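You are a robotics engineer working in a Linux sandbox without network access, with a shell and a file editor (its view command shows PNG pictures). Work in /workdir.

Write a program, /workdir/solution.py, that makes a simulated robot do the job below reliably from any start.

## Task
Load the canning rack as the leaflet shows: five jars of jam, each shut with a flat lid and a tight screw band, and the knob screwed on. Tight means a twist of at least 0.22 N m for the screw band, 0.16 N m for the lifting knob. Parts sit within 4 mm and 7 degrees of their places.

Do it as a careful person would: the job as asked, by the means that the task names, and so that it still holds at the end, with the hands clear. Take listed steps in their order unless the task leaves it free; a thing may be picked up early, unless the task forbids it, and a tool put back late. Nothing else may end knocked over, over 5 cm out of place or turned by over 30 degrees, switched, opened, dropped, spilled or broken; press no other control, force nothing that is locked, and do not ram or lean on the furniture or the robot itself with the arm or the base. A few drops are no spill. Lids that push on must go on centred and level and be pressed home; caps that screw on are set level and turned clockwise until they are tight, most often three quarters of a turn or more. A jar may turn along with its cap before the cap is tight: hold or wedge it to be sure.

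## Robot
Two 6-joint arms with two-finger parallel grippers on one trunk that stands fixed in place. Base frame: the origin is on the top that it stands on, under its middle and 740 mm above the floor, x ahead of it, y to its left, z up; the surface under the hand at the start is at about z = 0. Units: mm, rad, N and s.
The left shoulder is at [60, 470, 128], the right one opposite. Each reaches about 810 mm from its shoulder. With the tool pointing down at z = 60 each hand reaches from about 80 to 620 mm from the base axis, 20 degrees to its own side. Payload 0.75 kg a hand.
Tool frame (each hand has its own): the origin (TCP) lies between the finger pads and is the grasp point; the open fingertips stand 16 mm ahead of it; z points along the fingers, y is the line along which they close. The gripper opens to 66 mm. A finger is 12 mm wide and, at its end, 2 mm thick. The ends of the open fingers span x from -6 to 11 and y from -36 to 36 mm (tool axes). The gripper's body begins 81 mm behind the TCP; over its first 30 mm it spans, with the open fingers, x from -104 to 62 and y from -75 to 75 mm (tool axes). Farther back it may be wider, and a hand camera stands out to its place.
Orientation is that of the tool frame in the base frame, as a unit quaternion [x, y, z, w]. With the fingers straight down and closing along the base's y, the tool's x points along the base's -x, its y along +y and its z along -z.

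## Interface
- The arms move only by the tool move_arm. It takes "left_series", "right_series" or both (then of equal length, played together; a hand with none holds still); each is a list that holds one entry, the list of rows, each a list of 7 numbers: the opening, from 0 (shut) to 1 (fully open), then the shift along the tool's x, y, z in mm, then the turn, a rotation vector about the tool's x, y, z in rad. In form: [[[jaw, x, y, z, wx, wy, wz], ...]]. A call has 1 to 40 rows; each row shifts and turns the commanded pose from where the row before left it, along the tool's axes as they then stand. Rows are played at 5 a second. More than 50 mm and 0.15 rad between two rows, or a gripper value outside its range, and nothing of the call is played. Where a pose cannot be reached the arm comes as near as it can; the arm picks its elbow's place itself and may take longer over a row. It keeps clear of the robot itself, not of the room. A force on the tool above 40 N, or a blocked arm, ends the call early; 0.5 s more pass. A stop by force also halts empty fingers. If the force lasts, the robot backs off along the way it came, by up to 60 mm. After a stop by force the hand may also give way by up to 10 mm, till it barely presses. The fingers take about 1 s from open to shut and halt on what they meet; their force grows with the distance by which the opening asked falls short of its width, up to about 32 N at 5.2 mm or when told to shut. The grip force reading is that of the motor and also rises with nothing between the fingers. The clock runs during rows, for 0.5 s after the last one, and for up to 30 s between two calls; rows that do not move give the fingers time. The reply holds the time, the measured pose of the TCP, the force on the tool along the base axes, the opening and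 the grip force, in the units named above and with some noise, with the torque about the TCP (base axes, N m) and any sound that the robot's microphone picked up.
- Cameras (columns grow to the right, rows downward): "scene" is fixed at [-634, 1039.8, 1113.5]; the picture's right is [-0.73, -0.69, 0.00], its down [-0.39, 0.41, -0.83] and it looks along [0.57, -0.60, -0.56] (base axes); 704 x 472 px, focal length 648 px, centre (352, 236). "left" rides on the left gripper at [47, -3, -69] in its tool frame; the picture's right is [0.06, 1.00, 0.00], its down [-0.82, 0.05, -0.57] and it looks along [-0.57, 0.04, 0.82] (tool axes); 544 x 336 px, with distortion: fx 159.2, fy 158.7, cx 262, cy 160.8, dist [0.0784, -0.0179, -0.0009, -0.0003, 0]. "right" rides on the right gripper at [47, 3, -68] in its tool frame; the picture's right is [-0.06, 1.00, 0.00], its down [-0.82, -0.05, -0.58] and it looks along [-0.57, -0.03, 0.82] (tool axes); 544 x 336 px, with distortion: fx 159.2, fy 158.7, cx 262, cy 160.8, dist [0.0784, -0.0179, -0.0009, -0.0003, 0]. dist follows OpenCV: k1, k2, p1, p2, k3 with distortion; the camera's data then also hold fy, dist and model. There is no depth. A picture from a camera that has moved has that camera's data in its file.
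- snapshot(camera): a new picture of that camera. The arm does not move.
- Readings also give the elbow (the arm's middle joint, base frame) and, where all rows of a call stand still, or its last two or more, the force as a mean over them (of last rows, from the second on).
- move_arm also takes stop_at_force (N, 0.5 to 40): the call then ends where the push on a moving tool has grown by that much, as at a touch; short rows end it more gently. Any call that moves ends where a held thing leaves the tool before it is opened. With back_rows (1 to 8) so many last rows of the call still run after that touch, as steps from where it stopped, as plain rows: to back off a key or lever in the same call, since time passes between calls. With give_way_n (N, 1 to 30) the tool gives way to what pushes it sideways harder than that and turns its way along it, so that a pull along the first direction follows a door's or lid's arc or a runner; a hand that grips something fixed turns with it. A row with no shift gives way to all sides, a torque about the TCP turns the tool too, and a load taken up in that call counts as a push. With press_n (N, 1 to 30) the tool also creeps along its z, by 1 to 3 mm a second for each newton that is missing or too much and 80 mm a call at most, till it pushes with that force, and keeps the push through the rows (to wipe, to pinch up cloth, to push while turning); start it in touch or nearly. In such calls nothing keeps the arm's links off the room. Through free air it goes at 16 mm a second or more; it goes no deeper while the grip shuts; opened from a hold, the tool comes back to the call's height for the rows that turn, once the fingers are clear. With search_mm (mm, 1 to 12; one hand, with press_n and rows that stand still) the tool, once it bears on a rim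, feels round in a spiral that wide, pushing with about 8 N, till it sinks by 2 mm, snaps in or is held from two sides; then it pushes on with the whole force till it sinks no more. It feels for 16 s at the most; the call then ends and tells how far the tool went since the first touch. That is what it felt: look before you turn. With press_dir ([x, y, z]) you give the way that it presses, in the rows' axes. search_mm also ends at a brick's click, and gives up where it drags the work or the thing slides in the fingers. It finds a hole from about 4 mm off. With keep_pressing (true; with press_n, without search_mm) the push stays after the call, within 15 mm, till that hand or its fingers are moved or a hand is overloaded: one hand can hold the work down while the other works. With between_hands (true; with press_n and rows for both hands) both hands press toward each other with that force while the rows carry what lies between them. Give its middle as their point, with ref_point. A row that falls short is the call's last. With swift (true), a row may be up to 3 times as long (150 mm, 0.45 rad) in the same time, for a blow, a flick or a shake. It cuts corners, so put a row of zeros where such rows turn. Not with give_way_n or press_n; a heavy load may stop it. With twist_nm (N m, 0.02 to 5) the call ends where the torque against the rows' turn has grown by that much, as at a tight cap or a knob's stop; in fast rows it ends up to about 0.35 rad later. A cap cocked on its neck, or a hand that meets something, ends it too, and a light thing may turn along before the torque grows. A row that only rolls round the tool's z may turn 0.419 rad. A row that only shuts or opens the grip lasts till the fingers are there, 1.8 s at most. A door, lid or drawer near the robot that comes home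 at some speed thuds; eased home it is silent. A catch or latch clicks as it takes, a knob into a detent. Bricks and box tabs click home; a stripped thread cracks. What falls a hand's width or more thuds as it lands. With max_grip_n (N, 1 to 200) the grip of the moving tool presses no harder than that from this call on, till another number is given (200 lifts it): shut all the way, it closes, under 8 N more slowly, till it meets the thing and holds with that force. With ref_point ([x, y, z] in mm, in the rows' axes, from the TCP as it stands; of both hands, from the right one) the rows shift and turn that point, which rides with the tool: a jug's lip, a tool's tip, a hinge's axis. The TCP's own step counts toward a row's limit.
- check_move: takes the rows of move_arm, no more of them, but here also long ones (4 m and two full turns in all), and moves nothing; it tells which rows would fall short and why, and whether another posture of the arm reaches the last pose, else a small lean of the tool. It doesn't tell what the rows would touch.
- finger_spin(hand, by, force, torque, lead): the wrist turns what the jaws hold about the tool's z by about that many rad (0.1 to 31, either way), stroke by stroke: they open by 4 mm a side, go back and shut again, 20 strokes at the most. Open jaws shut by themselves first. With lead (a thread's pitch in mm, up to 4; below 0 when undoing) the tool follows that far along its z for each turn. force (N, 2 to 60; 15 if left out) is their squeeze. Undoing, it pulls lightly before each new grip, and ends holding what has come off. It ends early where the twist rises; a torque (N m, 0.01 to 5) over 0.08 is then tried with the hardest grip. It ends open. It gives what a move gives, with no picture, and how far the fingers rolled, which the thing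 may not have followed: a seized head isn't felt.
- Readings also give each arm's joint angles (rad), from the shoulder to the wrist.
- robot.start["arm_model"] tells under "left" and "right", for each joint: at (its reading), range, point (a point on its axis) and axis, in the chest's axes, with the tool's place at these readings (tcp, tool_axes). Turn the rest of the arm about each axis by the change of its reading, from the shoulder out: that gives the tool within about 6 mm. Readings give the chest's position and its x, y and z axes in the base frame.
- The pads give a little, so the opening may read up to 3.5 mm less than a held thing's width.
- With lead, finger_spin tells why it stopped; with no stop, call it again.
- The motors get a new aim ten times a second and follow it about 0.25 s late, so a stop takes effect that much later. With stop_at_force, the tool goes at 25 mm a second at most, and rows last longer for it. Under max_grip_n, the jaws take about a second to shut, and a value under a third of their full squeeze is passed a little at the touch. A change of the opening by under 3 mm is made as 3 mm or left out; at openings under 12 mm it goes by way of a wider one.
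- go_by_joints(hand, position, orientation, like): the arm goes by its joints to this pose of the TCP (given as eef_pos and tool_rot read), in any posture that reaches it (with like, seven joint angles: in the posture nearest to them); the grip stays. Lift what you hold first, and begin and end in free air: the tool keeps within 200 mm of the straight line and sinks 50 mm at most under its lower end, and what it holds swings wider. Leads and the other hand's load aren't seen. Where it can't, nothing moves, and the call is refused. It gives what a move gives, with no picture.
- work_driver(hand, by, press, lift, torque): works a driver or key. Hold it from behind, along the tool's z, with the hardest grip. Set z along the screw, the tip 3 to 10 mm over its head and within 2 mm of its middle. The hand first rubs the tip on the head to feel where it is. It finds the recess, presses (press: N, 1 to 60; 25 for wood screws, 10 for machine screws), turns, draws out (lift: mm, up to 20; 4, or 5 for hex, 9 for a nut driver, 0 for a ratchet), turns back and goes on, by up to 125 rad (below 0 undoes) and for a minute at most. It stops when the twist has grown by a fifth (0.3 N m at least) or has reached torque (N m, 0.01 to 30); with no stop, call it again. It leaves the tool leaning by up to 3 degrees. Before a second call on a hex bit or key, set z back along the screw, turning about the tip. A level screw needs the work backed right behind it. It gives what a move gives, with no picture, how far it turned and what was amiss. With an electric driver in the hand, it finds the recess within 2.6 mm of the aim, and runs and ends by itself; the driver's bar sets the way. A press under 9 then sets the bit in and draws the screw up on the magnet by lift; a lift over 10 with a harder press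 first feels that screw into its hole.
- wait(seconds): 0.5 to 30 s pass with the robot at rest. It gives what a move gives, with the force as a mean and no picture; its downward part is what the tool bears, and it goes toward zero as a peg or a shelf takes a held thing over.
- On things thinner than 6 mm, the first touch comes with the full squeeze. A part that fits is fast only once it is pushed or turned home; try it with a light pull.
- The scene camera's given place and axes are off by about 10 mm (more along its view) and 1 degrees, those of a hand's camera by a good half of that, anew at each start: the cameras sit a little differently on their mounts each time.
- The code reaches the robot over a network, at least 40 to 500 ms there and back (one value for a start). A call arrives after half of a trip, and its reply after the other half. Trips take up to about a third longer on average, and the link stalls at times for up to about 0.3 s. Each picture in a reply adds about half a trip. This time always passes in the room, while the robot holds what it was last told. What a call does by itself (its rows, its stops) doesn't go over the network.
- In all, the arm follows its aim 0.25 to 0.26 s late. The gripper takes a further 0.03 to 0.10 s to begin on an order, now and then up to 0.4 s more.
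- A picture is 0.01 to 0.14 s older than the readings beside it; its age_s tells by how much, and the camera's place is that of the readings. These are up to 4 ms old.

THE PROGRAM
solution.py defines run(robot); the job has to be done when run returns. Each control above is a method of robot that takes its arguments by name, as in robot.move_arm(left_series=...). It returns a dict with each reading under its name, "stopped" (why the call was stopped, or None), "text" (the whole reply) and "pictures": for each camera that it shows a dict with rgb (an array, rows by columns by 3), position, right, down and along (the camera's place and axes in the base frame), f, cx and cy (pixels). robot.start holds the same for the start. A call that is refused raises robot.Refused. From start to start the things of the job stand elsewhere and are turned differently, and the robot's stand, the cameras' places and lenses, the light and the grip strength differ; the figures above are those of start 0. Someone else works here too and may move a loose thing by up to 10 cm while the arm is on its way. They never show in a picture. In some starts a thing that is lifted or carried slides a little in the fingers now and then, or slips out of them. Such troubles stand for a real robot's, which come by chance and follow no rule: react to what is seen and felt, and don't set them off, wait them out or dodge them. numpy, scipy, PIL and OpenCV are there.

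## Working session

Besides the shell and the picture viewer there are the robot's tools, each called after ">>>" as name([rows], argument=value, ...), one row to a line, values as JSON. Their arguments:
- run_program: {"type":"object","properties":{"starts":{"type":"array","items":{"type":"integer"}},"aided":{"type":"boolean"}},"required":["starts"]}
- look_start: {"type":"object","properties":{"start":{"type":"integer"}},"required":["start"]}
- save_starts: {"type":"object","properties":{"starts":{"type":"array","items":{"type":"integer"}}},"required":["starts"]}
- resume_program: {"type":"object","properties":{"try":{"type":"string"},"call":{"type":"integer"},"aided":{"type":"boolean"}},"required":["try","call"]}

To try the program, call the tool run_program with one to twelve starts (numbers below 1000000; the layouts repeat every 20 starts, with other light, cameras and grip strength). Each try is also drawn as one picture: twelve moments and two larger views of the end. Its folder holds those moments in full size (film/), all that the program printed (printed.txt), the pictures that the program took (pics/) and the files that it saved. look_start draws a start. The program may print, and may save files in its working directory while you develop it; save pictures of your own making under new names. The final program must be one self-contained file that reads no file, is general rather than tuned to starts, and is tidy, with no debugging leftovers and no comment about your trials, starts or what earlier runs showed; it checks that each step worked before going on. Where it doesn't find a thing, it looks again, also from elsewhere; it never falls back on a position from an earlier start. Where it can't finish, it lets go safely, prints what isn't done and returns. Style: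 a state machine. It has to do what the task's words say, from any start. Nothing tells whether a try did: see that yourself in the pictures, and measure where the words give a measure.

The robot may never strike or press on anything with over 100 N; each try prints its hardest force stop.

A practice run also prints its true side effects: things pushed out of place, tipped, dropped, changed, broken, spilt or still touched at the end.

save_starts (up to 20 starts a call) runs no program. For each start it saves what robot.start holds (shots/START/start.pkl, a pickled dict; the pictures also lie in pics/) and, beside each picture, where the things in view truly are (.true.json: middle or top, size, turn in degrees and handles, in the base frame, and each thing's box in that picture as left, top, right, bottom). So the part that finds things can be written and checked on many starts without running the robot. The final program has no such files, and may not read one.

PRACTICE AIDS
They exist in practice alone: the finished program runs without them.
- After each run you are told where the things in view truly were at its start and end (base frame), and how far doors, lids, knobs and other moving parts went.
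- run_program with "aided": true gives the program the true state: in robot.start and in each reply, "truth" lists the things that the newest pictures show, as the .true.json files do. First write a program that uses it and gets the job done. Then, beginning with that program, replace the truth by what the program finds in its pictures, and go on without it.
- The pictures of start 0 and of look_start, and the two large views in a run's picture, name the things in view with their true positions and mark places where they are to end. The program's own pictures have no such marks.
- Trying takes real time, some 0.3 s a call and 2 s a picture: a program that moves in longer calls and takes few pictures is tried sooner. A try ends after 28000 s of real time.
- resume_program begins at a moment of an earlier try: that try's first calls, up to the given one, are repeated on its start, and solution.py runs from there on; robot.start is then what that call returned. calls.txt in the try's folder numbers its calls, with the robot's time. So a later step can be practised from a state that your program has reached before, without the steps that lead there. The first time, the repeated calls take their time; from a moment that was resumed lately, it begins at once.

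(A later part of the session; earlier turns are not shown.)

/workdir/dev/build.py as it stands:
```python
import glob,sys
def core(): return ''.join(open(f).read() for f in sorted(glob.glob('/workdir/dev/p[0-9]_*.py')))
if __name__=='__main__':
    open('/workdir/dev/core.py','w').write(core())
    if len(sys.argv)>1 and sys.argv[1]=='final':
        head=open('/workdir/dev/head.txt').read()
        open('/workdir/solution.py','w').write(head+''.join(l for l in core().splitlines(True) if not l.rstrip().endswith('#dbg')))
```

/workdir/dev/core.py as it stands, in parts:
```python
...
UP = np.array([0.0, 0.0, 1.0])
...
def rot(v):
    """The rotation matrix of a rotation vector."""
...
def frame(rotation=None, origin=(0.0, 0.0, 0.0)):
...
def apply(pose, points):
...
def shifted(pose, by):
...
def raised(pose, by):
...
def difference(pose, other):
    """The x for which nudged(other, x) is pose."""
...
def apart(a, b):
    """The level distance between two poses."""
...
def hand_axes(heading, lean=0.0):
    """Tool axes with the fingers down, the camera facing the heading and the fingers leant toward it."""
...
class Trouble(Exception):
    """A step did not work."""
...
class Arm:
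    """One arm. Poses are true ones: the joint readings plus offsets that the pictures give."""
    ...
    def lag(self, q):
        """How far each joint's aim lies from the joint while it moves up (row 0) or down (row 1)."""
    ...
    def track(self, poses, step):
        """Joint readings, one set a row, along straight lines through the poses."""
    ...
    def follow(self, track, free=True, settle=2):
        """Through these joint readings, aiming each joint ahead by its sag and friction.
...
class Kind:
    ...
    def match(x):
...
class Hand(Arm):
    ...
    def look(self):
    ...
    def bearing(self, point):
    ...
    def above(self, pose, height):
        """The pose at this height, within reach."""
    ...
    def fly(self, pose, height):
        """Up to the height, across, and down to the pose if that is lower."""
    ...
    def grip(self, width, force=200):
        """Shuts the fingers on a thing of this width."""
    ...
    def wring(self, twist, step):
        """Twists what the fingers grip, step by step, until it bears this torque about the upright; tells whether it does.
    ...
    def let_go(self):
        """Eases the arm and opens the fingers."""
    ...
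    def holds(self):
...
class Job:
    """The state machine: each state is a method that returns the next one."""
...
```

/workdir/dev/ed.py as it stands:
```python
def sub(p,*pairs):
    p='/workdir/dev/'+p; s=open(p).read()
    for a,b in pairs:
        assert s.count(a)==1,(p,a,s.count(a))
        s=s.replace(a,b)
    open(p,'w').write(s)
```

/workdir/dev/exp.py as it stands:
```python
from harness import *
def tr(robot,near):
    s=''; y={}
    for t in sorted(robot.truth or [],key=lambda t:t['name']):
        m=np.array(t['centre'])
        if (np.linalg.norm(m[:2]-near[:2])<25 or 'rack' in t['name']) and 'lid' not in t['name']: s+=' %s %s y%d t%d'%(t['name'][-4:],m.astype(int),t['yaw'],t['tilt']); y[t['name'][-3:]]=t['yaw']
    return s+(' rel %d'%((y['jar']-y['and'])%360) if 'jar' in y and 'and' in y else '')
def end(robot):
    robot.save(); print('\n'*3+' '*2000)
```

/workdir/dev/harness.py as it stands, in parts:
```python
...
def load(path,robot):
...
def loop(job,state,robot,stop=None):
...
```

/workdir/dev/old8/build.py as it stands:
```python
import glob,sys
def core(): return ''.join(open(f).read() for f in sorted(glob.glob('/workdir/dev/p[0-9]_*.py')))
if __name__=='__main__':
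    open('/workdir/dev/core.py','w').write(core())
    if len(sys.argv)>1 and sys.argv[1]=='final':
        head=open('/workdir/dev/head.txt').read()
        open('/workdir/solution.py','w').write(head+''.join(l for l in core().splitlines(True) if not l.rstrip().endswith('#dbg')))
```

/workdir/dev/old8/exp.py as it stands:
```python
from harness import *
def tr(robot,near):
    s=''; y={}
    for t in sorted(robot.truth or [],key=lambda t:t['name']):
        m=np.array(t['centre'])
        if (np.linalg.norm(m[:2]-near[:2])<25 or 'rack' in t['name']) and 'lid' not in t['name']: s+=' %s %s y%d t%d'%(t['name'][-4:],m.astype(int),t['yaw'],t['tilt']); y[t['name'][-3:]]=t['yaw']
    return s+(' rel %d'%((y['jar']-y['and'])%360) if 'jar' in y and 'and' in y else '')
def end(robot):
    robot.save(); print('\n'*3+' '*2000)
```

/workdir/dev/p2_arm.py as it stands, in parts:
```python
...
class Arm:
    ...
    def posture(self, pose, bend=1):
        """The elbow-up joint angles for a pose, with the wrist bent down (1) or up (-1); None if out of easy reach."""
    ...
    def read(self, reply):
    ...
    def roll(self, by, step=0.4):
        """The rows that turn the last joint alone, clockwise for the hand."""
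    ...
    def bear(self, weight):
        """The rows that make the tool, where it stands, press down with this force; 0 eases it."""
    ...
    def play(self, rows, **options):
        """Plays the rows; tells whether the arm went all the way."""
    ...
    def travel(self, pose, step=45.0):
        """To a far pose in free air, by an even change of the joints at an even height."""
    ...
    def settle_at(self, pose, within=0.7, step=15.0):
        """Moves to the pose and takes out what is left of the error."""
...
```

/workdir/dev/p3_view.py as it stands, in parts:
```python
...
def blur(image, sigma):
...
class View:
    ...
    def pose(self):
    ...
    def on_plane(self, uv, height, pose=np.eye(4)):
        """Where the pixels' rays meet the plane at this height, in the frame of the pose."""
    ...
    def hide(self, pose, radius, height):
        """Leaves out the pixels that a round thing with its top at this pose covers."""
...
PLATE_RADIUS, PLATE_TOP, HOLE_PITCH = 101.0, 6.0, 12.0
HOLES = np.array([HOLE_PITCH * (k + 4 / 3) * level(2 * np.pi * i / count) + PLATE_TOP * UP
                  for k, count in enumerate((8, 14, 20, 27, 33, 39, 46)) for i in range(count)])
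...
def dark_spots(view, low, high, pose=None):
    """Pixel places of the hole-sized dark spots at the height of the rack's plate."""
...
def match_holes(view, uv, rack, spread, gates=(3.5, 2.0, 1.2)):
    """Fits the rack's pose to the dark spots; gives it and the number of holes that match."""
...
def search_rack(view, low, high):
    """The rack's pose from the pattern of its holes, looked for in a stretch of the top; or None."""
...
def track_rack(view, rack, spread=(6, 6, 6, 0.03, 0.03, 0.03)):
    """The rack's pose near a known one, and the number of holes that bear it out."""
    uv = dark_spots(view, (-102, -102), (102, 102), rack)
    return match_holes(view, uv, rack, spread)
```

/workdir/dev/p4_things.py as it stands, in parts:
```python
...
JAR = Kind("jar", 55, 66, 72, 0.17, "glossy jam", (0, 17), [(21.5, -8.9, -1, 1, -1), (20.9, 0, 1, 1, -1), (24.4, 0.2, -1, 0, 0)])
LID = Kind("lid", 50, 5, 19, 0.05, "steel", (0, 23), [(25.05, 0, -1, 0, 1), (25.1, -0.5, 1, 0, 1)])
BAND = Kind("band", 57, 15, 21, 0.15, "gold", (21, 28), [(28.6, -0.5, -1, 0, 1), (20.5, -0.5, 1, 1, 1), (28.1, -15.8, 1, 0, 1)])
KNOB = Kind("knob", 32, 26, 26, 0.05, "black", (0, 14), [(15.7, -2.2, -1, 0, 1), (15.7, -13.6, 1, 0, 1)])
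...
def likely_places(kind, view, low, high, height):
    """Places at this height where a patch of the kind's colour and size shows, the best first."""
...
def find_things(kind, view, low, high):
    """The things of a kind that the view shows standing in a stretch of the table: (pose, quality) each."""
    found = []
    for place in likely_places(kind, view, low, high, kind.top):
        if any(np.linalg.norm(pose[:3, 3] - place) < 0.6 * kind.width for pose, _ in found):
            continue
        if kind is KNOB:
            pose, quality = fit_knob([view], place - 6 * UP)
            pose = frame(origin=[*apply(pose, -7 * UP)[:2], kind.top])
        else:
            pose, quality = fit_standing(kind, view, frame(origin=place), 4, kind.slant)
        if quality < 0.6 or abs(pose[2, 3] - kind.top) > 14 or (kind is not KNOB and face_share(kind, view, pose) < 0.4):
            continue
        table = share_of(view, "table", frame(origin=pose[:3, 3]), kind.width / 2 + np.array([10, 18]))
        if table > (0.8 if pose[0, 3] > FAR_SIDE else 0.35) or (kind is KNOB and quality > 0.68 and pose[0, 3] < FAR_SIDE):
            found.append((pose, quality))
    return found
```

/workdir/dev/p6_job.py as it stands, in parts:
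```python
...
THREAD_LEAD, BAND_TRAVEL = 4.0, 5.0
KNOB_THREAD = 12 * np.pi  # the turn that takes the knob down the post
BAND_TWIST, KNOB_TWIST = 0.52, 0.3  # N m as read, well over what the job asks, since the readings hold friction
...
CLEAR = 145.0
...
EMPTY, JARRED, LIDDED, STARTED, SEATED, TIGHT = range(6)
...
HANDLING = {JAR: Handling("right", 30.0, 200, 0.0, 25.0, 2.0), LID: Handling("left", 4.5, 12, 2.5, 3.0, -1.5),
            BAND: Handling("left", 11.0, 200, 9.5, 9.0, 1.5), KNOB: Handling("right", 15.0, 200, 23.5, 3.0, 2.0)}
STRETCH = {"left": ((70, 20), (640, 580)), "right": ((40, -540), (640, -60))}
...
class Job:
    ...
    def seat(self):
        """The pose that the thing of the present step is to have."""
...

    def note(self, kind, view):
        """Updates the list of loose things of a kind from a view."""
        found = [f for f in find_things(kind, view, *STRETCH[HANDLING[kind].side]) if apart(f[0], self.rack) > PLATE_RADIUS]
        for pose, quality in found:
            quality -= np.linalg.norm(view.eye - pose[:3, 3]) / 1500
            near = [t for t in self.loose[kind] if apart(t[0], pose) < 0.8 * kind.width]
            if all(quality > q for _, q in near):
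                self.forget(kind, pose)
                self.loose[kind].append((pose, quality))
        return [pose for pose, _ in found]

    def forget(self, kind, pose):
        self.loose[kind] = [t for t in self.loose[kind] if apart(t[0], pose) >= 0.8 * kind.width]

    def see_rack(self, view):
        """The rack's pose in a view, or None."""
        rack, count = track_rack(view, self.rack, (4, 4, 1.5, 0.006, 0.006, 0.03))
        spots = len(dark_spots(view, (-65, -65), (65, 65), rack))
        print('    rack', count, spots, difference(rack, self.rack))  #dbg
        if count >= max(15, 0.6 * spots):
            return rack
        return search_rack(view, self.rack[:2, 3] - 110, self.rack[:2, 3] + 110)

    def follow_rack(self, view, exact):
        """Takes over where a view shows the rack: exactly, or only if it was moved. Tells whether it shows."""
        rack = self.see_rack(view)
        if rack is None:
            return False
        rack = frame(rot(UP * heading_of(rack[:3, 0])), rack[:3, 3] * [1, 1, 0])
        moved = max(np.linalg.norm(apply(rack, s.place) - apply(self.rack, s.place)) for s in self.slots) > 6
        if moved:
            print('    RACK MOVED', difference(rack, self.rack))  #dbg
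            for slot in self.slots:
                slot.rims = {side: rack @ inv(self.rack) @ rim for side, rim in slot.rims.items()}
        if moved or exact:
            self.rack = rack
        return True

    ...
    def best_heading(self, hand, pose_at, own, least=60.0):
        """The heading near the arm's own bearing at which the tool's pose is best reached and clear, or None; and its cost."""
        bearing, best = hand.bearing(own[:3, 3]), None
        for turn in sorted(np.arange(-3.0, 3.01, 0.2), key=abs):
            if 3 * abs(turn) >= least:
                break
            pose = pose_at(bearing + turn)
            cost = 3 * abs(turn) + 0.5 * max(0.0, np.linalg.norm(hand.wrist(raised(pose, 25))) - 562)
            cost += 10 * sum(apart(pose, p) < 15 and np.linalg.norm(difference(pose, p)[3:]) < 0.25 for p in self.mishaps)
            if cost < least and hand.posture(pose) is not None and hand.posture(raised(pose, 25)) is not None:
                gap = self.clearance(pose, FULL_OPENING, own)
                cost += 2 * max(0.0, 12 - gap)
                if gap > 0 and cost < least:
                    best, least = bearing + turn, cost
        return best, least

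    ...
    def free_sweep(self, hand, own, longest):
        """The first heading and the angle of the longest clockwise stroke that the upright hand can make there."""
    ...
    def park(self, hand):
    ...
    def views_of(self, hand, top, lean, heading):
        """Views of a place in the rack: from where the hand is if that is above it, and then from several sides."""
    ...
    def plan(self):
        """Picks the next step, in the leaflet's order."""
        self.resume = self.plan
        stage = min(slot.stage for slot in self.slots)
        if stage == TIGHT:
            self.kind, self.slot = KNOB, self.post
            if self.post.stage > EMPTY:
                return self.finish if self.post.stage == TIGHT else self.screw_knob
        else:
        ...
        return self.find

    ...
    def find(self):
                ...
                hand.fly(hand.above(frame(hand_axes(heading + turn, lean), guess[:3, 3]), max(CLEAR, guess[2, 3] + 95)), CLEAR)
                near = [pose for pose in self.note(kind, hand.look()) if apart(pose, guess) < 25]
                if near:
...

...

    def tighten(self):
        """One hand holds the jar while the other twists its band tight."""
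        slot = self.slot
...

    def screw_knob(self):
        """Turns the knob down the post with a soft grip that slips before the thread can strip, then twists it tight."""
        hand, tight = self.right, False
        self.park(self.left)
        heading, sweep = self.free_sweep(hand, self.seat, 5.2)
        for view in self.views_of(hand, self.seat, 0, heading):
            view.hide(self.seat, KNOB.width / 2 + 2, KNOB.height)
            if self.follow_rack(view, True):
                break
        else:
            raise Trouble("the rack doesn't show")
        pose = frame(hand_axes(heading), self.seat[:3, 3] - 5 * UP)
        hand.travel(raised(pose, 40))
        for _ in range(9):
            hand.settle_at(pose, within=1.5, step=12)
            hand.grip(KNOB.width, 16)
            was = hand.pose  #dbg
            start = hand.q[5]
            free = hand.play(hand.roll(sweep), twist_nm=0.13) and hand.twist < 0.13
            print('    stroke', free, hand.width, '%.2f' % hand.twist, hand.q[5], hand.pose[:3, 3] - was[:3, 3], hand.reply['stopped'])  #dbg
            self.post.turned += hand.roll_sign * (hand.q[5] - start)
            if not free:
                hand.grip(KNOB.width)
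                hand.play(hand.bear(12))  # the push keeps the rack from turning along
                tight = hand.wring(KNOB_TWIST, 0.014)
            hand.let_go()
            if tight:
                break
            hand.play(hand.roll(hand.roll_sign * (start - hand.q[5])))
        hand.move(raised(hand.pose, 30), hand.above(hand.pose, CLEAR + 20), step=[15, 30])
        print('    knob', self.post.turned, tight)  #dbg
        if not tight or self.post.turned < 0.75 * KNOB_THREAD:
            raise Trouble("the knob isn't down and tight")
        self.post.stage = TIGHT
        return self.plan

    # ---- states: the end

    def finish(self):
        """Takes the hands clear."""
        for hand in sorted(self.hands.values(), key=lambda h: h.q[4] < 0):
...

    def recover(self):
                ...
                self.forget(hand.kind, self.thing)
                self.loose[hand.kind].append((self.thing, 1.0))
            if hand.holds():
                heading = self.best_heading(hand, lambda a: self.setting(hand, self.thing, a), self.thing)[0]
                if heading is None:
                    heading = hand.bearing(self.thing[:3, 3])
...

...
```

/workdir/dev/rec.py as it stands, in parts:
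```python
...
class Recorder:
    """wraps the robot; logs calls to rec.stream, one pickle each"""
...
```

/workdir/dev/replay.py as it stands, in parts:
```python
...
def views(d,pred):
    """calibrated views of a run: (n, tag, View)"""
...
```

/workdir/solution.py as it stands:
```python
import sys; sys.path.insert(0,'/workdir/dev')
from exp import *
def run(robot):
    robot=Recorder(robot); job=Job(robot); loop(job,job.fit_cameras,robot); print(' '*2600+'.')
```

```bash
cd /workdir/dev && cat > /tmp/e.py <<'E'
import sys; sys.path.insert(0,'/workdir/dev')
from ed import sub
sub('p3_view.py',
('''    return match_holes(view, uv, rack, spread)
''','''    return match_holes(view, uv, rack, spread)


def likely_racks(view, near, reach=115.0, cell=1.5):
    """Level poses of the rack round a place for which most dark spots fall on holes, even where jars hide many."""
    uv = dark_spots(view, near - reach - PLATE_RADIUS, near + reach + PLATE_RADIUS)
    spots = view.on_plane(uv, PLATE_TOP)[:, :2] - (near - reach)
    size, peaks = int(2 * reach / cell), []
    for turn in np.radians(np.arange(360)):
        cells = np.floor((spots[:, None] - (HOLES @ rot(UP * turn).T)[:, :2]) / cell).astype(int).reshape(-1, 2)
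        cells = cells[((cells >= 0) & (cells < size)).all(1)]
        votes = blur(np.bincount(cells @ [size, 1], minlength=size * size).reshape(size, size).astype(np.float32), 0.8)
        peaks.append((votes.max(), turn, np.unravel_index(votes.argmax(), votes.shape)))
    return [frame(rot(UP * turn), [*(near - reach + cell * np.add(place, 0.5)), 0]) for _, turn, place in sorted(peaks)[-8:]]
'''))
sub('p6_job.py',
('''        """The rack's pose in a view, or None."""
        rack, count = track_rack(view, self.rack, (4, 4, 1.5, 0.006, 0.006, 0.03))
        spots = len(dark_spots(view, (-65, -65), (65, 65), rack))
        print('    rack', count, spots, difference(rack, self.rack))  #dbg
        if count >= max(15, 0.6 * spots):
            return rack
        return search_rack(view, self.rack[:2, 3] - 110, self.rack[:2, 3] + 110)
''','''        """The rack's pose in a view, or None. It takes more holes to bear out a move than a rack at rest."""
        fits = [track_rack(view, guess, (4, 4, 1.5, 0.006, 0.006, 0.03)) for guess in [self.rack, *likely_racks(view, self.rack[:2, 3])]]
        rack, count = max(fits, key=lambda f: f[1] * np.interp(self.rack_move(f[0]), (5, 30), (1, 0.8)))
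        spots = len(dark_spots(view, (-65, -65), (65, 65), rack))
        print('    rack', count, spots, difference(rack, self.rack))  #dbg
        return rack if count >= max(10 if self.rack_move(rack) < 6 else 25, 0.35 * spots) else None

    def rack_move(self, rack):
        """How far the rack's rings have gone if it has this pose."""
        return max(np.linalg.norm(apply(rack, s.place) - apply(self.rack, s.place)) for s in self.slots)
'''),
('''        moved = max(np.linalg.norm(apply(rack, s.place) - apply(self.rack, s.place)) for s in self.slots) > 6
''','''        moved = self.rack_move(rack) > 6
'''))
E
python3 /tmp/e.py && python3 build.py && cat > racktest.py <<'E'
import sys,io,contextlib; sys.path.insert(0,'/workdir/dev')
from replay import *
for d in sys.argv[1:]:
    job,V=views(d,lambda k:k['tag'] in ('screw_knob','place','fetch_rack','run_down','sight_rims','inspect'))
    cks=sorted(int(f.split('/')[-1][:-4]) for f in glob.glob('/workdir/runs/'+d+'/ck/*.pkl')); out=[]; cs=[]
    for v in V:
        if v.tag in('run_down','sight_rims','inspect') and v.n%3: continue
        j,_=load('/workdir/runs/%s/ck/%03d.pkl'%(d,max(c for c in cks if c<v.n)),None)
        h=j.hands[v.side]
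        if v.tag=='place' and h.kind is not None: v.hide(v.tool@h.held,h.kind.width/2+2,h.kind.height)
        f=io.StringIO()
        with contextlib.redirect_stdout(f): r=j.see_rack(v)
        c=f.getvalue().split()[1:3]; cs.append(int(c[0]))
        if r is None: out.append('%d%s:None %s'%(v.n,v.tag[:2],'/'.join(c)))
        elif j.rack_move(r)>5 and v.tag!='fetch_rack': out.append('%d%s:%.0fmm %s'%(v.n,v.tag[:2],j.rack_move(r),'/'.join(c)))
    print(d[-3:],len(cs),' '.join(out[:9]),flush=True)
E
cd /workdir; (python3 dev/racktest.py $(cd runs; ls -d 024_start12*) > /tmp/r1.txt 2>&1 & python3 dev/racktest.py $(cd runs; ls -d 024_start13* 022_*) > /tmp/r2.txt 2>&1; wait); cat /tmp/r1.txt /tmp/r2.txt | cut -c1-220
```

```text
121 32 54fe:None 18/104
122 17 55fe:None 13/53
123 37 57fe:None 16/40
124 41 56fe:None 17/97 872sc:5mm 52/73 875sc:5mm 48/76
125 43 56fe:None 18/67 806sc:8mm 50/72 809sc:8mm 52/76
126 33 56fe:None 19/70
128 64 56fe:None 14/101 880sc:16mm 54/79 883sc:15mm 54/89 885sc:15mm 53/92 888sc:15mm 55/89 890sc:15mm 54/88 892sc:15mm 55/94 895sc:15mm 57/96 897sc:15mm 52/91
129 35 55fe:None 16/42 481pl:None 9/32
100 34 58fe:None 11/50
107 33 462pl:None 9/1 1379sc:10mm 58/83
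111 35 765sc:15mm 52/82
112 33 55fe:None 30/106
114 36 743sc:5mm 49/76 746sc:5mm 51/75 796sc:12mm 49/77
119 37 957sc:12mm 50/75 960sc:12mm 50/73 978sc:12mm 51/76
130 28 54fe:None 15/63
133 32 55fe:None 16/54 795sc:18mm 54/75
135 33 54fe:None 29/113
136 39 322pl:None 18/10
```

```bash
cd /workdir/dev && cat > /tmp/e.py <<'E'
import sys; sys.path.insert(0,'/workdir/dev')
from ed import sub
sub('p6_job.py',
('''        fits = [track_rack(view, guess, (4, 4, 1.5, 0.006, 0.006, 0.03)) for guess in [self.rack, *likely_racks(view, self.rack[:2, 3])]]
        rack, count = max(fits, key=lambda f: f[1] * np.interp(self.rack_move(f[0]), (5, 30), (1, 0.8)))
        spots = len(dark_spots(view, (-65, -65), (65, 65), rack))
        print('    rack', count, spots, difference(rack, self.rack))  #dbg
        return rack if count >= max(10 if self.rack_move(rack) < 6 else 25, 0.35 * spots) else None
''','''        best, most = None, 0.0
        for guess in [self.rack, *likely_racks(view, self.rack[:2, 3])]:
            rack, count = track_rack(view, guess, (4, 4, 1.5, 0.006, 0.006, 0.03))
            move, spots = self.rack_move(rack), len(dark_spots(view, (-65, -65), (65, 65), rack))
            score = count * np.interp(move, (5, 30), (1, 0.8))
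            if score > most and count >= (max(10, 0.35 * spots) if move < 6 else max(25, 0.45 * spots)):
                best, most = rack, score
        print('    rack', round(most), None if best is None else difference(best, self.rack))  #dbg
        return best
'''),
('''    def note(self, kind, view):
        """Updates the list of loose things of a kind from a view."""
        found = [f for f in find_things(kind, view, *STRETCH[HANDLING[kind].side]) if apart(f[0], self.rack) > PLATE_RADIUS]
''','''    def note(self, kind, view, *guesses):
        """Updates the list of loose things of a kind from a view of their side of the table and round the guesses."""
        corners = np.array([*STRETCH[HANDLING[kind].side], *(g[:2, 3] + by for g in guesses for by in (-70, 70))])
        found = [f for f in find_things(kind, view, corners.min(0), corners.max(0)) if apart(f[0], self.rack) > PLATE_RADIUS]
'''),
('''self.note(kind, hand.look()) if apart(pose, guess) < 25]''','''self.note(kind, hand.look(), guess) if apart(pose, guess) < 25]'''),
('''        bearing, best = hand.bearing(own[:3, 3]), None
''','''        bearing, best = hand.bearing(own[:3, 3]), None
        lift = max(25.0, HANDLING[self.kind].depth + 8) * (own[:3, 2] if own[2, 2] > 0.85 else UP)
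'''),
('''hand.posture(raised(pose, 25)) is not None:
                gap''','''hand.posture(shifted(pose, lift)) is not None:
                gap'''),
('''        stage = min(slot.stage for slot in self.slots)
        if stage == TIGHT:''','''        stage = min(slot.stage for slot in self.slots)
        self.loose.update({kind: [] for kind in (JAR, LID, BAND)[:stage]})
        if stage == SEATED and self.glimpses():
            return self.review
        if stage == TIGHT:'''),
('''    def forget(self, kind, pose):''','''    def glimpses(self):
        """The places near the rack where the knob may be, but hasn't been seen from close by."""
        return [pose for pose, quality in self.loose[KNOB] if quality < 1 and apart(pose, self.rack) < 280]

    def forget(self, kind, pose):'''),
('''    def tighten(self):
''','''    def review(self):
        """Looks from above at what was only glimpsed where the hands will need the room."""
        hand, guess = self.right, self.glimpses()[0]
        self.forget(KNOB, guess)
        self.park(self.left)
        hand.fly(frame(hand_axes(hand.bearing(guess[:3, 3])), [*guess[:2, 3], CLEAR]), CLEAR)
        self.loose[KNOB] += [(pose, 1.0) for pose, _ in find_things(KNOB, hand.look(), guess[:2, 3] - 25, guess[:2, 3] + 25)]
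        return self.plan

    def tighten(self):
'''),
('''                self.loose[hand.kind].append((self.thing, 1.0))
''','''                self.loose[hand.kind].append((self.thing, 1.0))
            if hand.kind is not None and not hand.holds() and apart(hand.pose, self.thing) > 40:
                self.loose[hand.kind].append((frame(origin=[*hand.pose[:2, 3], hand.kind.top]), 1.0))
'''))
s=open('p6_job.py').read()
a=s.index('    def screw_knob(self):'); b=s.index('    # ---- states: the end')
s=s[:a]+'''    def screw_knob(self):
        """Turns the knob down the post: quickly in a soft grip, near its seat slowly in a hard one. Then twists it tight."""
        hand, post, tight = self.right, self.post, False
        self.park(self.left)
        heading, sweep = self.free_sweep(hand, self.seat, 5.2)
        for view in self.views_of(hand, self.seat, 0, heading):
            view.hide(self.seat, KNOB.width / 2 + 2, KNOB.height)
            if self.follow_rack(view, True):
                break
        else:
            raise Trouble("the rack doesn't show")
        middle, height = self.seat[:2, 3], self.seat[2, 3] - 6
        hand.travel(frame(hand_axes(heading), [*middle, height + 40]))
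        for _ in range(10):
            sunk = KNOB_LEAD * min(post.turned, KNOB_THREAD) / (2 * np.pi)
            hand.settle_at(frame(hand_axes(heading), [*middle, height - sunk]), within=1.5, step=12)
            hand.grip(KNOB.width, 16)
            was = hand.pose  #dbg
            start, quick = hand.q[5], np.clip(KNOB_THREAD - 1.0 - post.turned, 0, sweep)
            free = hand.play(hand.roll(quick), twist_nm=0.13) and hand.twist < 0.13
            print('    stroke', free, hand.width, '%.2f %.2f' % (hand.twist, hand.q[5]), hand.pose[:3, 3] - was[:3, 3], hand.reply['stopped'])  #dbg
            if quick < sweep or not free:
                hand.grip(KNOB.width)
                hand.play(hand.bear(12))  # the push keeps the rack from turning along
                rest = max(0.0, sweep - hand.roll_sign * (hand.q[5] - start))
                if not hand.play(hand.roll(rest, 0.07), twist_nm=0.1) or hand.twist > 0.13:
                    print('    slow', hand.width, '%.2f %.2f' % (hand.twist, hand.q[5]), hand.pose[:3, 3] - was[:3, 3], hand.reply['stopped'])  #dbg
                    tight = hand.wring(KNOB_TWIST, 0.014)
            post.turned += hand.roll_sign * (hand.q[5] - start)
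            middle = hand.pose[:2, 3]  # the light rack goes where the fingers take it
            hand.let_go()
            if tight:
                break
            hand.play(hand.roll(hand.roll_sign * (start - hand.q[5])))
        hand.move(raised(hand.pose, 35), hand.above(hand.pose, CLEAR + 20), step=[15, 30])
        print('    knob', post.turned, tight, middle - self.seat[:2, 3])  #dbg
        if not tight or post.turned < 0.75 * KNOB_THREAD:
            raise Trouble("the knob isn't down and tight")
        post.stage = TIGHT
        return self.plan

'''+s[b:]
s=s.replace('''KNOB_THREAD = 12 * np.pi  # the turn that takes the knob down the post''','''KNOB_LEAD, KNOB_THREAD = 1.25, 12 * np.pi  # its sinking in one turn, and the turn that takes it down the post''')
open('p6_job.py','w').write(s)
sub('p4_things.py',
('''    found = []
    for place in likely_places(kind, view, low, high, kind.top):
''','''    found, heights = [], [kind.top, kind.height] if kind is LID else [kind.top]  # a lid may have fallen off its stand
    for place in [place for height in heights for place in likely_places(kind, view, low, high, height)]:
'''),
('''abs(pose[2, 3] - kind.top) > 14 or''','''not kind.height - 8 < pose[2, 3] < kind.top + 14 or'''))
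E
python3 /tmp/e.py && python3 build.py && cat dettest.py | head -40; python3 - <<'E'
import sys; sys.path.insert(0,'/workdir/dev')
import re
s=open('/workdir/dev/knobtest.py').read(); print(s[s.index('KP'):][:700])
E
```

```text
import sys,time; sys.path.insert(0,'/workdir/dev')
from data import *
K={'canning jar':(JAR,33,73,'right'),'flat lid':(LID,2,21,'left'),'screw band':(BAND,7,22,'left'),'lifting knob':(KNOB,13,30,'right')}
ST={n:dict(miss=[],fp=[],n=[],near=[],both=[]) for n in K}; tt=time.process_time(); cnt=0
for f in files():
    V,T,rack=cviews(f)
    for name,(kind,up,top,side) in K.items():
        ts=[t for t in T if t['name']==name]; hits=np.zeros(len(ts),int); S=ST[name]
        for i,v in enumerate(V):
            if v.side!=side or v.tag not in('survey','start'): continue
            cnt+=1
            for P,q in find_things(kind,v,(60,-480) if side=='right' else (120,30),(600,-100) if side=='right' else (600,540)):
                c=P[:3,3]-up*P[:3,2]; d=[np.linalg.norm(c-t['c']) for t in ts]
                if d and min(d)<20: hits[np.argmin(d)]+=1
                elif ts: S['fp'].append((f[-10:-8],i,P[:3,3].round().tolist(),round(q,2)))
        S['n']+=list(hits); S['miss']+=[(f[-10:-8],t['centre'],t['tilt']) for t,h in zip(ts,hits) if h==0]
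        for i,v in enumerate(V):
            if v.tag[0]=='near' and v.tag[1]['name']==name:
                t=v.tag[1]; F=find_things(kind,V[i-1],t['c'][:2]-30,t['c'][:2]+30)
                if not F: S['miss'].append((f[-10:-8],'look',i-1,t['tilt'])); continue
                for key,vs in(('near',[v]),('both',[V[i-1],v])):
                    P,q=fit_thing(kind,vs,F[0][0],[3,3,3,.1,.1]); S[key].append([*(P[:3,3]-up*P[:3,2]-t['c']),np.degrees(angle(P[:3,2],UP)),t['tilt'],q])
print((time.process_time()-tt)/cnt)
for n,S in ST.items():
    print(n,'hits',np.bincount(S['n']),'miss',S['miss'],'\n fp',len(S['fp']),S['fp'][:22])
    for k in('near','both'):
        A=np.array(S[k]); u=A[:,4]==0
        print('  ',k,'z mean %.2f sd %.2f'%(A[u,2].mean(),A[u,2].std()),'tilt err up',np.percentile(A[u,3],[50,90,100]),'tilted',(A[~u,3]-A[~u,4]).round(1),'q',np.percentile(A[:,5],[0,10,50]))
KP={0:(500,-399),1:(431,-323),2:(510,-383),3:(482,-306),4:(454,-325),5:(481,-349),6:(501,-378),7:(456,-290),8:(458,-380),9:(503,-359),10:(509,-335),11:(329,-274),12:(408,-384),13:(449,-386),14:(335,-368),15:(454,-262),16:(433,-272),17:(416,-339),18:(463,-387),19:(460,-385)}
def kp(key):
    s=int(key[1:] if key[0]=='s' else key.split('start')[1]); return [np.array(KP[s%20],float)]+([np.array([446,-302.])] if s==1005 else [np.array([292,-236.]),np.array([367,-292.])] if s in(40,100) else [])
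```

```bash
cd /workdir/dev && cat > /tmp/e.py <<'E'
import sys; sys.path.insert(0,'/workdir/dev')
from ed import sub
sub('p6_job.py',
('''np.clip(KNOB_THREAD - 1.0 - post.turned, 0, sweep)''','''np.clip(KNOB_THREAD - 1.0 - post.turned, 0.05, sweep)'''),
('''max(0.0, sweep - hand.roll_sign''','''max(0.1, sweep - hand.roll_sign'''))
E
python3 /tmp/e.py && python3 build.py && timeout 560 python3 dettest.py 2>&1 | cut -c1-420
```

```text
0.3427570333772727
canning jar hits [ 0  1 11 22 46 20] miss [] 
 fp 16 [('20', 7, [353.0, -219.0, 72.0], 0.6), ('21', 8, [387.0, -219.0, 75.0], 0.64), ('21', 8, [214.0, -272.0, 75.0], 0.6), ('22', 10, [364.0, -367.0, 72.0], 0.62), ('23', 7, [343.0, -176.0, 73.0], 0.61), ('25', 1, [439.0, -237.0, 74.0], 0.62), ('25', 10, [420.0, -254.0, 73.0], 0.62), ('26', 10, [409.0, -264.0, 78.0], 0.62), ('27', 8, [393.0, -198.0, 76.0], 0.61), ('28', 1, [440.0, -230.0, 71.0], 0.62), ('30', 1, [
   near z mean 0.67 sd 1.04 tilt err up [1.16 2.42 3.3 ] tilted [ 0.4  2.2  1.   4.1  1.   0.3  0.4  0.  -1.5 -0.1  1.5  0.4  1.5  1.8] q [0.81 0.9  0.94]
   both z mean 0.60 sd 1.12 tilt err up [1.51 3.15 5.01] tilted [ 0.9  1.9  1.3  3.2 -0.5  0.7  1.  -0.5 -1.8  0.7  1.9  0.5  2.5  2.3] q [0.79 0.85 0.9 ]
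flat lid hits [ 0  0 10 19 50 21] miss [] 
 fp 4 [('24', 2, [523.0, 165.0, 4.0], 0.61), ('31', 2, [487.0, 197.0, 5.0], 0.6), ('35', 0, [507.0, 140.0, 9.0], 0.64), ('39', 0, [504.0, 128.0, 25.0], 0.6)]
   near z mean 0.43 sd 0.58 tilt err up [0.64 1.11 1.3 ] tilted [] q [0.81 0.87 0.96]
   both z mean 0.67 sd 0.74 tilt err up [0.78 1.33 1.41] tilted [] q [0.82 0.91 0.97]
screw band hits [ 0  4 18 31 36 11] miss [] 
 fp 0 []
   near z mean 0.10 sd 0.78 tilt err up [0.27 0.56 0.69] tilted [-0.6  0.7  0.8  0.4 -0.7  0.1  1.   0.7  1.6  0.  -0.5  1.  -0.4  0.3 -0.5  1.3  0.3  0.1 -0.5] q [0.85 0.9  0.94]
   both z mean -0.14 sd 0.87 tilt err up [0.33 0.73 0.92] tilted [-0.3  0.5  0.7  0.4 -0.5  0.2  0.8  0.6  1.3 -0.   0.3  1.  -0.3  0.2 -0.4  1.   0.6  0.1 -0.5] q [0.78 0.85 0.92]
lifting knob hits [0 0 3 4 3] miss [] 
 fp 0 []
   near z mean 0.53 sd 1.33 tilt err up [2.11 2.42 2.5 ] tilted [] q [0.9  0.91 0.94]
   both z mean 0.46 sd 1.23 tilt err up [3.01 3.03 3.03] tilted [] q [0.87 0.88 0.95]
```

```bash
cd /workdir && cat > dev/drop.py <<'E'
"""dev only: full run in which lids and bands are let go mid-carry, to practise the recovery"""
import sys,os; sys.path.insert(0,'/workdir/dev')
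from exp import *
import core
def run(robot):
    robot=Recorder(robot); job=Job(robot)
    rng=np.random.default_rng(int(os.getcwd().split('start')[-1])); done=set(); follow=Arm.follow
    def leaky(self,track,free=True,settle=2):
        key=(job.kind and job.kind.name,id(job.slot))
        if robot.tag=='place' and self.kind in (LID,BAND) and key not in done and len(track)>=5 and self.pose[2,3]>110:
            done.add(key); k=int(rng.integers(1,len(track)+1)); play=Arm.play
            def p(s,rows,**o):
                Arm.play=play; n=min(len(rows),int(k*(len(rows)-2)/len(track))+1)
                rows=[list(r) for r in rows[:n]]; rows[-1][0]=1.0; rows+=[[1.0,0,0,0,0,0,0]]*2
                play(s,rows); up,down=s.q+s.lag(s.q); play(s,[[1.0,0,0,0,0,0,0]]*2); return False
            name=self.kind.name; Arm.play=p
            try: follow(self,track[:k],free,settle)
            except Trouble: pass
            self.look(); near=[t for t in robot.truth if name in t['name'] and 'board' not in t['name']]
            print('DROP',name,k,len(track),self.pose[:3,3],[(t['centre'],t['tilt']) for t in near])
            raise Trouble('dropped')
        return follow(self,track,free,settle)
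    Arm.follow=leaky
    def step(state):
        if state.__name__=='find' and job.tries[('find',sum(s.stage for s in job.slots+[job.post]))]>=2:
            print('SKIP',job.kind.name); job.slot.stage+=1; return job.plan
        return Job.step(job,state)
    job.step=step; save_=core
    import harness; harness.save=lambda *a: None
    loop(job,job.fit_cameras,robot,stop=lambda j,s:s.__name__ in('run_down',)); print(' '*2600+'.')
E
sed -i 's/rows=\[list(r) for r in rows\[:n\]\]/rows=[list(r) for r in rows]/; s/Arm.play=play; n=min.*$/Arm.play=play/; s/rows\[-1\]\[0\]=1.0; rows+=.*$/rows=rows[:-2]; rows[-1][0]=1.0; rows+=[[1.0,0,0,0,0,0,0]]*2/' dev/drop.py; sed -n 10,17p dev/drop.py; cp dev/drop.py solution.py
```

```text
        if robot.tag=='place' and self.kind in (LID,BAND) and key not in done and len(track)>=5 and self.pose[2,3]>110:
            done.add(key); k=int(rng.integers(1,len(track)+1)); play=Arm.play
            def p(s,rows,**o):
                Arm.play=play
                rows=[list(r) for r in rows]; rows=rows[:-2]; rows[-1][0]=1.0; rows+=[[1.0,0,0,0,0,0,0]]*2
                play(s,rows); up,down=s.q+s.lag(s.q); play(s,[[1.0,0,0,0,0,0,0]]*2); return False
            name=self.kind.name; Arm.play=p
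            try: follow(self,track[:k],free,settle)
```

>>> run_program(starts=[137,138,141,142], aided=true)

```text
start 137: the program ran to its end; ended at 1089 s after 755 calls; force stops 0; side effects: none; picture: runs/025_start137/film.png
truly, at the start (base frame, mm): canning rack middle [399.0, -15.0, 50.0], turned -91.0 degrees; canning jar middle [239.0, -174.0, 41.0], turned 29.0 degrees; flat lid middle [291.0, 157.0, 19.0], turned 90.0 degrees; canning jar middle [357.0, -208.0, 41.0], turned 86.0 degrees; flat lid middle [375.0, 157.0, 19.0], turned 90.0 degrees; canning jar middle [457.0, -219.0, 41.0], turned 90.0 degrees; flat lid middle [459.0, 157.0, 19.0], turned 90.0 degrees; canning jar middle [242.0, -343.0, 38.0], turned -175.0 degrees; flat lid middle [291.0, 239.0, 19.0], turned 90.0 degrees; canning jar middle [351.0, -294.0, 41.0], turned 86.0 degrees; flat lid middle [375.0, 239.0, 19.0], turned 90.0 degrees; screw band middle [291.0, 321.0, 16.0], turned 90.0 degrees; screw band middle [375.0, 321.0, 16.0], turned 90.0 degrees; screw band middle [468.0, 231.0, 16.0], turned -20.0 degrees; screw band middle [466.0, 437.0, 16.0], turned 26.0 degrees; screw band middle [267.0, 444.0, 13.0], turned 147.0 degrees
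truly, at the end (base frame, mm): 
                                                                                                                                                                                                                                                                                                                                                                                                                                                                                                                                                                                                                                                                                                                                                                                                                                                                                                                                                                                                                                                                                                                                                                                                                                                                                                                                                                                                                                                                                                                                                                                                                                                                                                                                                                                                                                                                                                                                                                                                                                                                                                                                                                                                                                                                                                                                                                                                                                                           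                                                                                                                                       .

start 138: the program ran to its end; ended at 1012 s after 670 calls; force stops 1, the hardest at 40 N; side effects: none; picture: runs/025_start138/film.png
truly, at the start (base frame, mm): canning rack middle [325.0, -65.0, 50.0], turned -90.0 degrees; canning jar middle [211.0, -259.0, 41.0], turned -133.0 degrees; flat lid middle [253.0, 99.0, 19.0], turned 94.0 degrees; canning jar middle [299.0, -218.0, 41.0], turned 113.0 degrees; flat lid middle [337.0, 105.0, 19.0], turned 94.0 degrees; canning jar middle [439.0, -308.0, 41.0], turned -71.0 degrees; flat lid middle [421.0, 110.0, 19.0], turned 94.0 degrees; canning jar middle [230.0, -348.0, 41.0], turned 93.0 degrees; flat lid middle [248.0, 181.0, 19.0], turned 94.0 degrees; canning jar middle [335.0, -357.0, 41.0], turned -94.0 degrees; flat lid middle [332.0, 186.0, 19.0], turned 94.0 degrees; screw band middle [243.0, 263.0, 16.0], turned 94.0 degrees; screw band middle [331.0, 288.0, 16.0], turned 174.0 degrees; screw band middle [465.0, 251.0, 13.0], turned 171.0 degrees; screw band middle [238.0, 345.0, 16.0], turned 94.0 degrees; screw band middle [415.0, 367.0, 16.0], turned -95.0 degrees
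truly, at the end (base frame, mm): canning rack middle [207.0, -48.0, 50.0], turned -114.0 degrees; canning jar middle [253.0, 4.0, 39.0], turned -121.0 degrees; flat lid middle [232.0, -52.0, 25.0], turned 8.0 degrees; canning jar middle [173.0, 12.0, 39.0], turned -161.0 degrees; flat lid middle [201.0, -117.0, 72.0], turned 99.0 degrees; canning jar middle [201.0, -118.0, 39.0], turned -16.0 degrees; flat lid middle [330.0, -2.0, 3.0], turned -6.0 degrees; canning jar middle [270.0, -74.0, 39.0], turned 165.0 degrees; flat lid middle [256.0, 70.0, 11.0], turned -100.0 degrees; canning jar middle [138.0, -62.0, 39.0], turned -61.0 degrees; flat lid middle [311.0, 44.0, 3.0], turned 52.0 degrees; screw band middle [172.0, 13.0, 80.0], turned -138.0 degrees; screw band middle [197.0, 68.0, 15.0], turned 101.0 degrees; screw band middle [138.0, -62.0, 74.0], turned 111.0 degrees; screw band middle [270.0, -74.0, 74.0], turned 66.0 degrees; screw band middle [188.0, -29.0, 34.0], turned -144.0 degrees
                                                                                                                                                                                                                                                                                                                                                                                                                                                                                                                                                                                                                                                                                                                                                                                                                                                                                                                                                                                                                                                                                                                                                                                                                                                                                                                                                                                                                                        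                                                                                                                                                                                                                                                                                                                                                                                                                                                                                                                                                                                                                                                                                                                                                                                                                                                                                                                                                                                                                                                                                                                                                          .

start 141: the program ran to its end; ended at 1321 s after 793 calls; force stops 2, the hardest at 40 N; side effects: none; picture: runs/025_start141/film.png
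truly, at the start (base frame, mm): canning rack middle [343.0, -54.0, 50.0], turned -94.0 degrees; canning jar middle [219.0, -229.0, 41.0], turned 155.0 degrees; flat lid middle [228.0, 123.0, 19.0], turned 87.0 degrees; canning jar middle [322.0, -238.0, 41.0], turned 88.0 degrees; flat lid middle [312.0, 118.0, 19.0], turned 87.0 degrees; canning jar middle [440.0, -255.0, 41.0], turned 109.0 degrees; flat lid middle [395.0, 113.0, 19.0], turned 87.0 degrees; canning jar middle [233.0, -320.0, 41.0], turned 88.0 degrees; flat lid middle [233.0, 205.0, 19.0], turned 87.0 degrees; canning jar middle [322.0, -345.0, 41.0], turned -18.0 degrees; flat lid middle [316.0, 200.0, 19.0], turned 87.0 degrees; screw band middle [237.0, 286.0, 16.0], turned 87.0 degrees; screw band middle [314.0, 291.0, 16.0], turned 86.0 degrees; screw band middle [414.0, 212.0, 16.0], turned -145.0 degrees; screw band middle [231.0, 390.0, 16.0], turned 62.0 degrees; screw band middle [418.0, 355.0, 16.0], turned 3.0 degrees
truly, at the end (base frame, mm): canning rack middle [207.0, -39.0, 50.0], turned -114.0 degrees; canning jar middle [254.0, 13.0, 39.0], turned 166.0 degrees; flat lid middle [174.0, -38.0, 30.0], turned -90.0 degrees; canning jar middle [173.0, 21.0, 39.0], turned 180.0 degrees; flat lid middle [324.0, 38.0, 3.0], turned 89.0 degrees; canning jar middle [138.0, -53.0, 39.0], turned 110.0 degrees; flat lid middle [393.0, 105.0, 19.0], turned 87.0 degrees; canning jar middle [269.0, -67.0, 39.0], turned 166.0 degrees; flat lid middle [175.0, 18.0, 74.0], turned 8.0 degrees; canning jar middle [199.0, -106.0, 39.0], turned 35.0 degrees; flat lid middle [268.0, -66.0, 72.0], turned 161.0 degrees; screw band middle [220.0, 71.0, 15.0], turned -91.0 degrees; screw band middle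 [199.0, -106.0, 74.0], turned 69.0 degrees; screw band middle [269.0, -67.0, 74.0], turned -176.0 degrees; screw band middle [414.0, 347.0, 16.0], turned 3.0 degrees; lifting knob middle [426.0, -329.0, 21.0], turned -37.0 degrees
                                                                                                                                                                                                                                                                                                                                                                                                                                                                                                                                                                                                                                                                                                                                                                                                                                                                                                                                                                                                                                                                                                                                                                                                                                                                                                                                                                                                                                                                                                                                                                                                                                                                                                                                                                                                                                                                                                                                                                                                                                                                                                                                                                                                                                                        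                                                                                                                                                                                                                                                                                                                                          .

start 142: the program ran to its end; ended at 977 s after 629 calls; force stops 0; side effects: none; picture: runs/025_start142/film.png
truly, at the start (base frame, mm): canning rack middle [361.0, -67.0, 50.0], turned -87.0 degrees; canning jar middle [254.0, -260.0, 41.0], turned 153.0 degrees; flat lid middle [301.0, 101.0, 19.0], turned 93.0 degrees; canning jar middle [367.0, -250.0, 41.0], turned 95.0 degrees; flat lid middle [385.0, 105.0, 19.0], turned 93.0 degrees; canning jar middle [484.0, -291.0, 41.0], turned 39.0 degrees; flat lid middle [469.0, 109.0, 19.0], turned 93.0 degrees; canning jar middle [290.0, -344.0, 41.0], turned 95.0 degrees; flat lid middle [297.0, 183.0, 19.0], turned 93.0 degrees; canning jar middle [400.0, -388.0, 39.0], turned 57.0 degrees; flat lid middle [381.0, 187.0, 19.0], turned 93.0 degrees; screw band middle [293.0, 265.0, 16.0], turned 93.0 degrees; screw band middle [377.0, 269.0, 16.0], turned 93.0 degrees; screw band middle [493.0, 255.0, 16.0], turned -99.0 degrees; screw band middle [289.0, 347.0, 16.0], turned 93.0 degrees; screw band middle [373.0, 351.0, 16.0], turned 93.0 degrees
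truly, at the end (base frame, mm): canning rack middle [198.0, -35.0, 50.0], turned -113.0 degrees; canning jar middle [244.0, 16.0, 39.0], turned 175.0 degrees; flat lid middle [294.0, -18.0, 9.0], turned -30.0 degrees; canning jar middle [163.0, 23.0, 39.0], turned 172.0 degrees; flat lid middle [244.0, 16.0, 72.0], turned 72.0 degrees; canning jar middle [129.0, -52.0, 39.0], turned 84.0 degrees; flat lid middle [163.0, 23.0, 72.0], turned 62.0 degrees; canning jar middle [262.0, -64.0, 39.0], turned 175.0 degrees; flat lid middle [193.0, -106.0, 72.0], turned 38.0 degrees; canning jar middle [192.0, -105.0, 39.0], turned 128.0 degrees; flat lid middle [262.0, -63.0, 72.0], turned 56.0 degrees; screw band middle [192.0, -105.0, 74.0], turned 98.0 degrees; screw band middle [306.0, 18.0, 14.0], turned 129.0 degrees; screw band middle [255.0, 111.0, 15.0], turned -179.0 degrees; screw band middle [129.0, -52.0, 74.0], turned 131.0 degrees; screw band middle [163.0, 23.0, 74.0], turned 80.0 degrees
                                                                                                                                                                                                                                                                                                                                                                                                                                                                                                                                                                                                                                                                                                                                                                                                                                                                                                                                                                                                                                                                                                                                                                                                                                                                                                                                                                                                                                         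                                                                                                                                                                                                                                                                                                                                                                                                                                                                                                                                                                                                                                                                                                                                                                                                                                                                                                                                                                                                                                                                                                                                                         .
```

```bash
cd /workdir && cat > dev/dropsum.py <<'E'
import sys,re,glob,ast,numpy as np
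for d in sorted(glob.glob('/workdir/runs/%s_*'%sys.argv[1])):
    L=[l for l in open(d+'/printed.txt').read().splitlines() if not re.search('stops so far|hardest press|torque grew',l)]; print('==',d[-3:])
    for i,l in enumerate(L):
        if l.startswith('DROP'):
            m=re.match(r'DROP (\w+) (\d+) (\d+) \[(.*?)\] (.*)',l); p=np.array(m[4].split(),float); T=ast.literal_eval(m[5])
            T=[t for t in T if not (t[1]==0 and abs(t[0][2]-(19 if m[1]=='lid' else 16))<.6 and np.hypot(*(np.array(t[0][:2])-p[:2]))>25) and not(t[1]<3 and abs(t[0][2]-(72 if m[1]=='lid' else 74))<1.1)]
            T.sort(key=lambda t:np.hypot(*(np.array(t[0][:2])-p[:2])))
            out=[]
            for k in L[i+2:]:
                if k.startswith(('DROP','SKIP')): out.append(k[:4]); break
                if re.match(r'[a-z_]+: ',k): out.append(k[:34])
                if 'inspect' in k and k.startswith('['): out.append('insp'); break
            print(i,m[1],m[2]+'/'+m[3],p.round()[:2],[([round(v) for v in t[0]],round(t[1])) for t in T[:1]],' | '.join(dict.fromkeys(out)))
E
python3 dev/dropsum.py 025 | cut -c1-190
```

```text
== 137
159 lid 8/16 [297.  55.] [([293, 94, 3], 0)] insp
198 lid 5/5 [269. -64.] [] insp
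244 lid 2/8 [338.  90.] [([441, 88, 3], 180)] pick: the lid isn't where it was s | SKIP
274 lid 3/8 [394.  86.] [([423, 62, 6], 9)] insp
310 lid 7/8 [210.  41.] [] pick: the left fingers shut to 37  | SKIP
345 band 7/16 [326. 131.] [([325, 147, 20], 9)] insp
391 band 4/16 [395. 223.] [([267, 445, 13], 11)] place: the band doesn't go into it | insp
468 band 11/16 [263.  26.] [] insp
507 band 10/16 [357. 198.] [] pick: the band isn't where it was  | SKIP
536 band 8/16 [392. 188.] [] pick: the band isn't where it was  | SKIP
== 138
129 lid 6/8 [224. -68.] [([232, -53, 24], 139)] insp
164 lid 5/8 [316.  13.] [([328, 41, 3], 0)] place: the lid's place can't be re | SKIP
219 lid 6/8 [217. -37.] [([232, -53, 24], 139)] SKIP
237 lid 6/7 [259.  44.] [([258, 61, 10], 176)] pick: the left arm can't reach the | SKIP
276 lid 14/33 [252.   3.] [([232, -53, 24], 139)] SKIP
296 band 9/16 [272.  53.] [([281, 69, 18], 8)] pick: the band isn't where it was  | SKIP
325 band 6/8 [300.  -1.] [([310, 28, 21], 19)] insp
368 band 16/16 [135. -63.] [([194, -26, 35], 117)] insp
408 band 8/8 [253.   4.] [([310, 29, 13], 1)] pick: the band isn't where it was  | SKIP
435 band 14/16 [189.  11.] [([188, -29, 34], 117)] insp
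== 141
132 lid 4/8 [274.  -1.] [] pick: the left arm stopped on its  | SKIP
168 lid 6/8 [302.  -1.] [([310, 16, 8], 1)] insp
206 lid 7/8 [157. -36.] [([174, -38, 30], 110)] pick: the lid isn't where it was s | SKIP
235 lid 7/7 [256.  17.] [([324, 38, 3], 180)] pick: the left arm stopped on its  | SKIP
267 lid 7/8 [189.  35.] [([174, -38, 30], 110)] insp
313 band 1/16 [240. 269.] [] insp
353 band 10/16 [293.  85.] [([256, 154, 16], 180)] insp
392 band 3/16 [268. 325.] [([226, 353, 16], 180)] place: the band doesn't go into it | insp
472 band 4/13 [285. 221.] [([268, 238, 16], 180)] place: the band doesn't go into it | insp
560 band 13/24 [222.  76.] [([220, 71, 15], 177)] pick: the band isn't where it was  | SKIP
== 142
141 lid 1/8 [305. 144.] [] insp
178 lid 1/8 [389. 147.] [] insp
221 lid 5/8 [219.  -7.] [([297, -14, 9], 180)] SKIP
260 lid 1/8 [443.  74.] [([297, -14, 9], 180)] insp
295 band 8/16 [310.  71.] [([302, 91, 16], 0)] insp
339 band 9/13 [336.   8.] [([302, 18, 14], 166)] pick: the band isn't where it was  | SKIP
368 band 11/16 [258.  48.] [([259, 90, 15], 17)] insp
407 band 8/8 [253.  13.] [([306, 18, 14], 166)] pick: the band isn't where it was  | SKIP
435 band 3/15 [373. 258.] [([367, 278, 16], 0)] insp
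```

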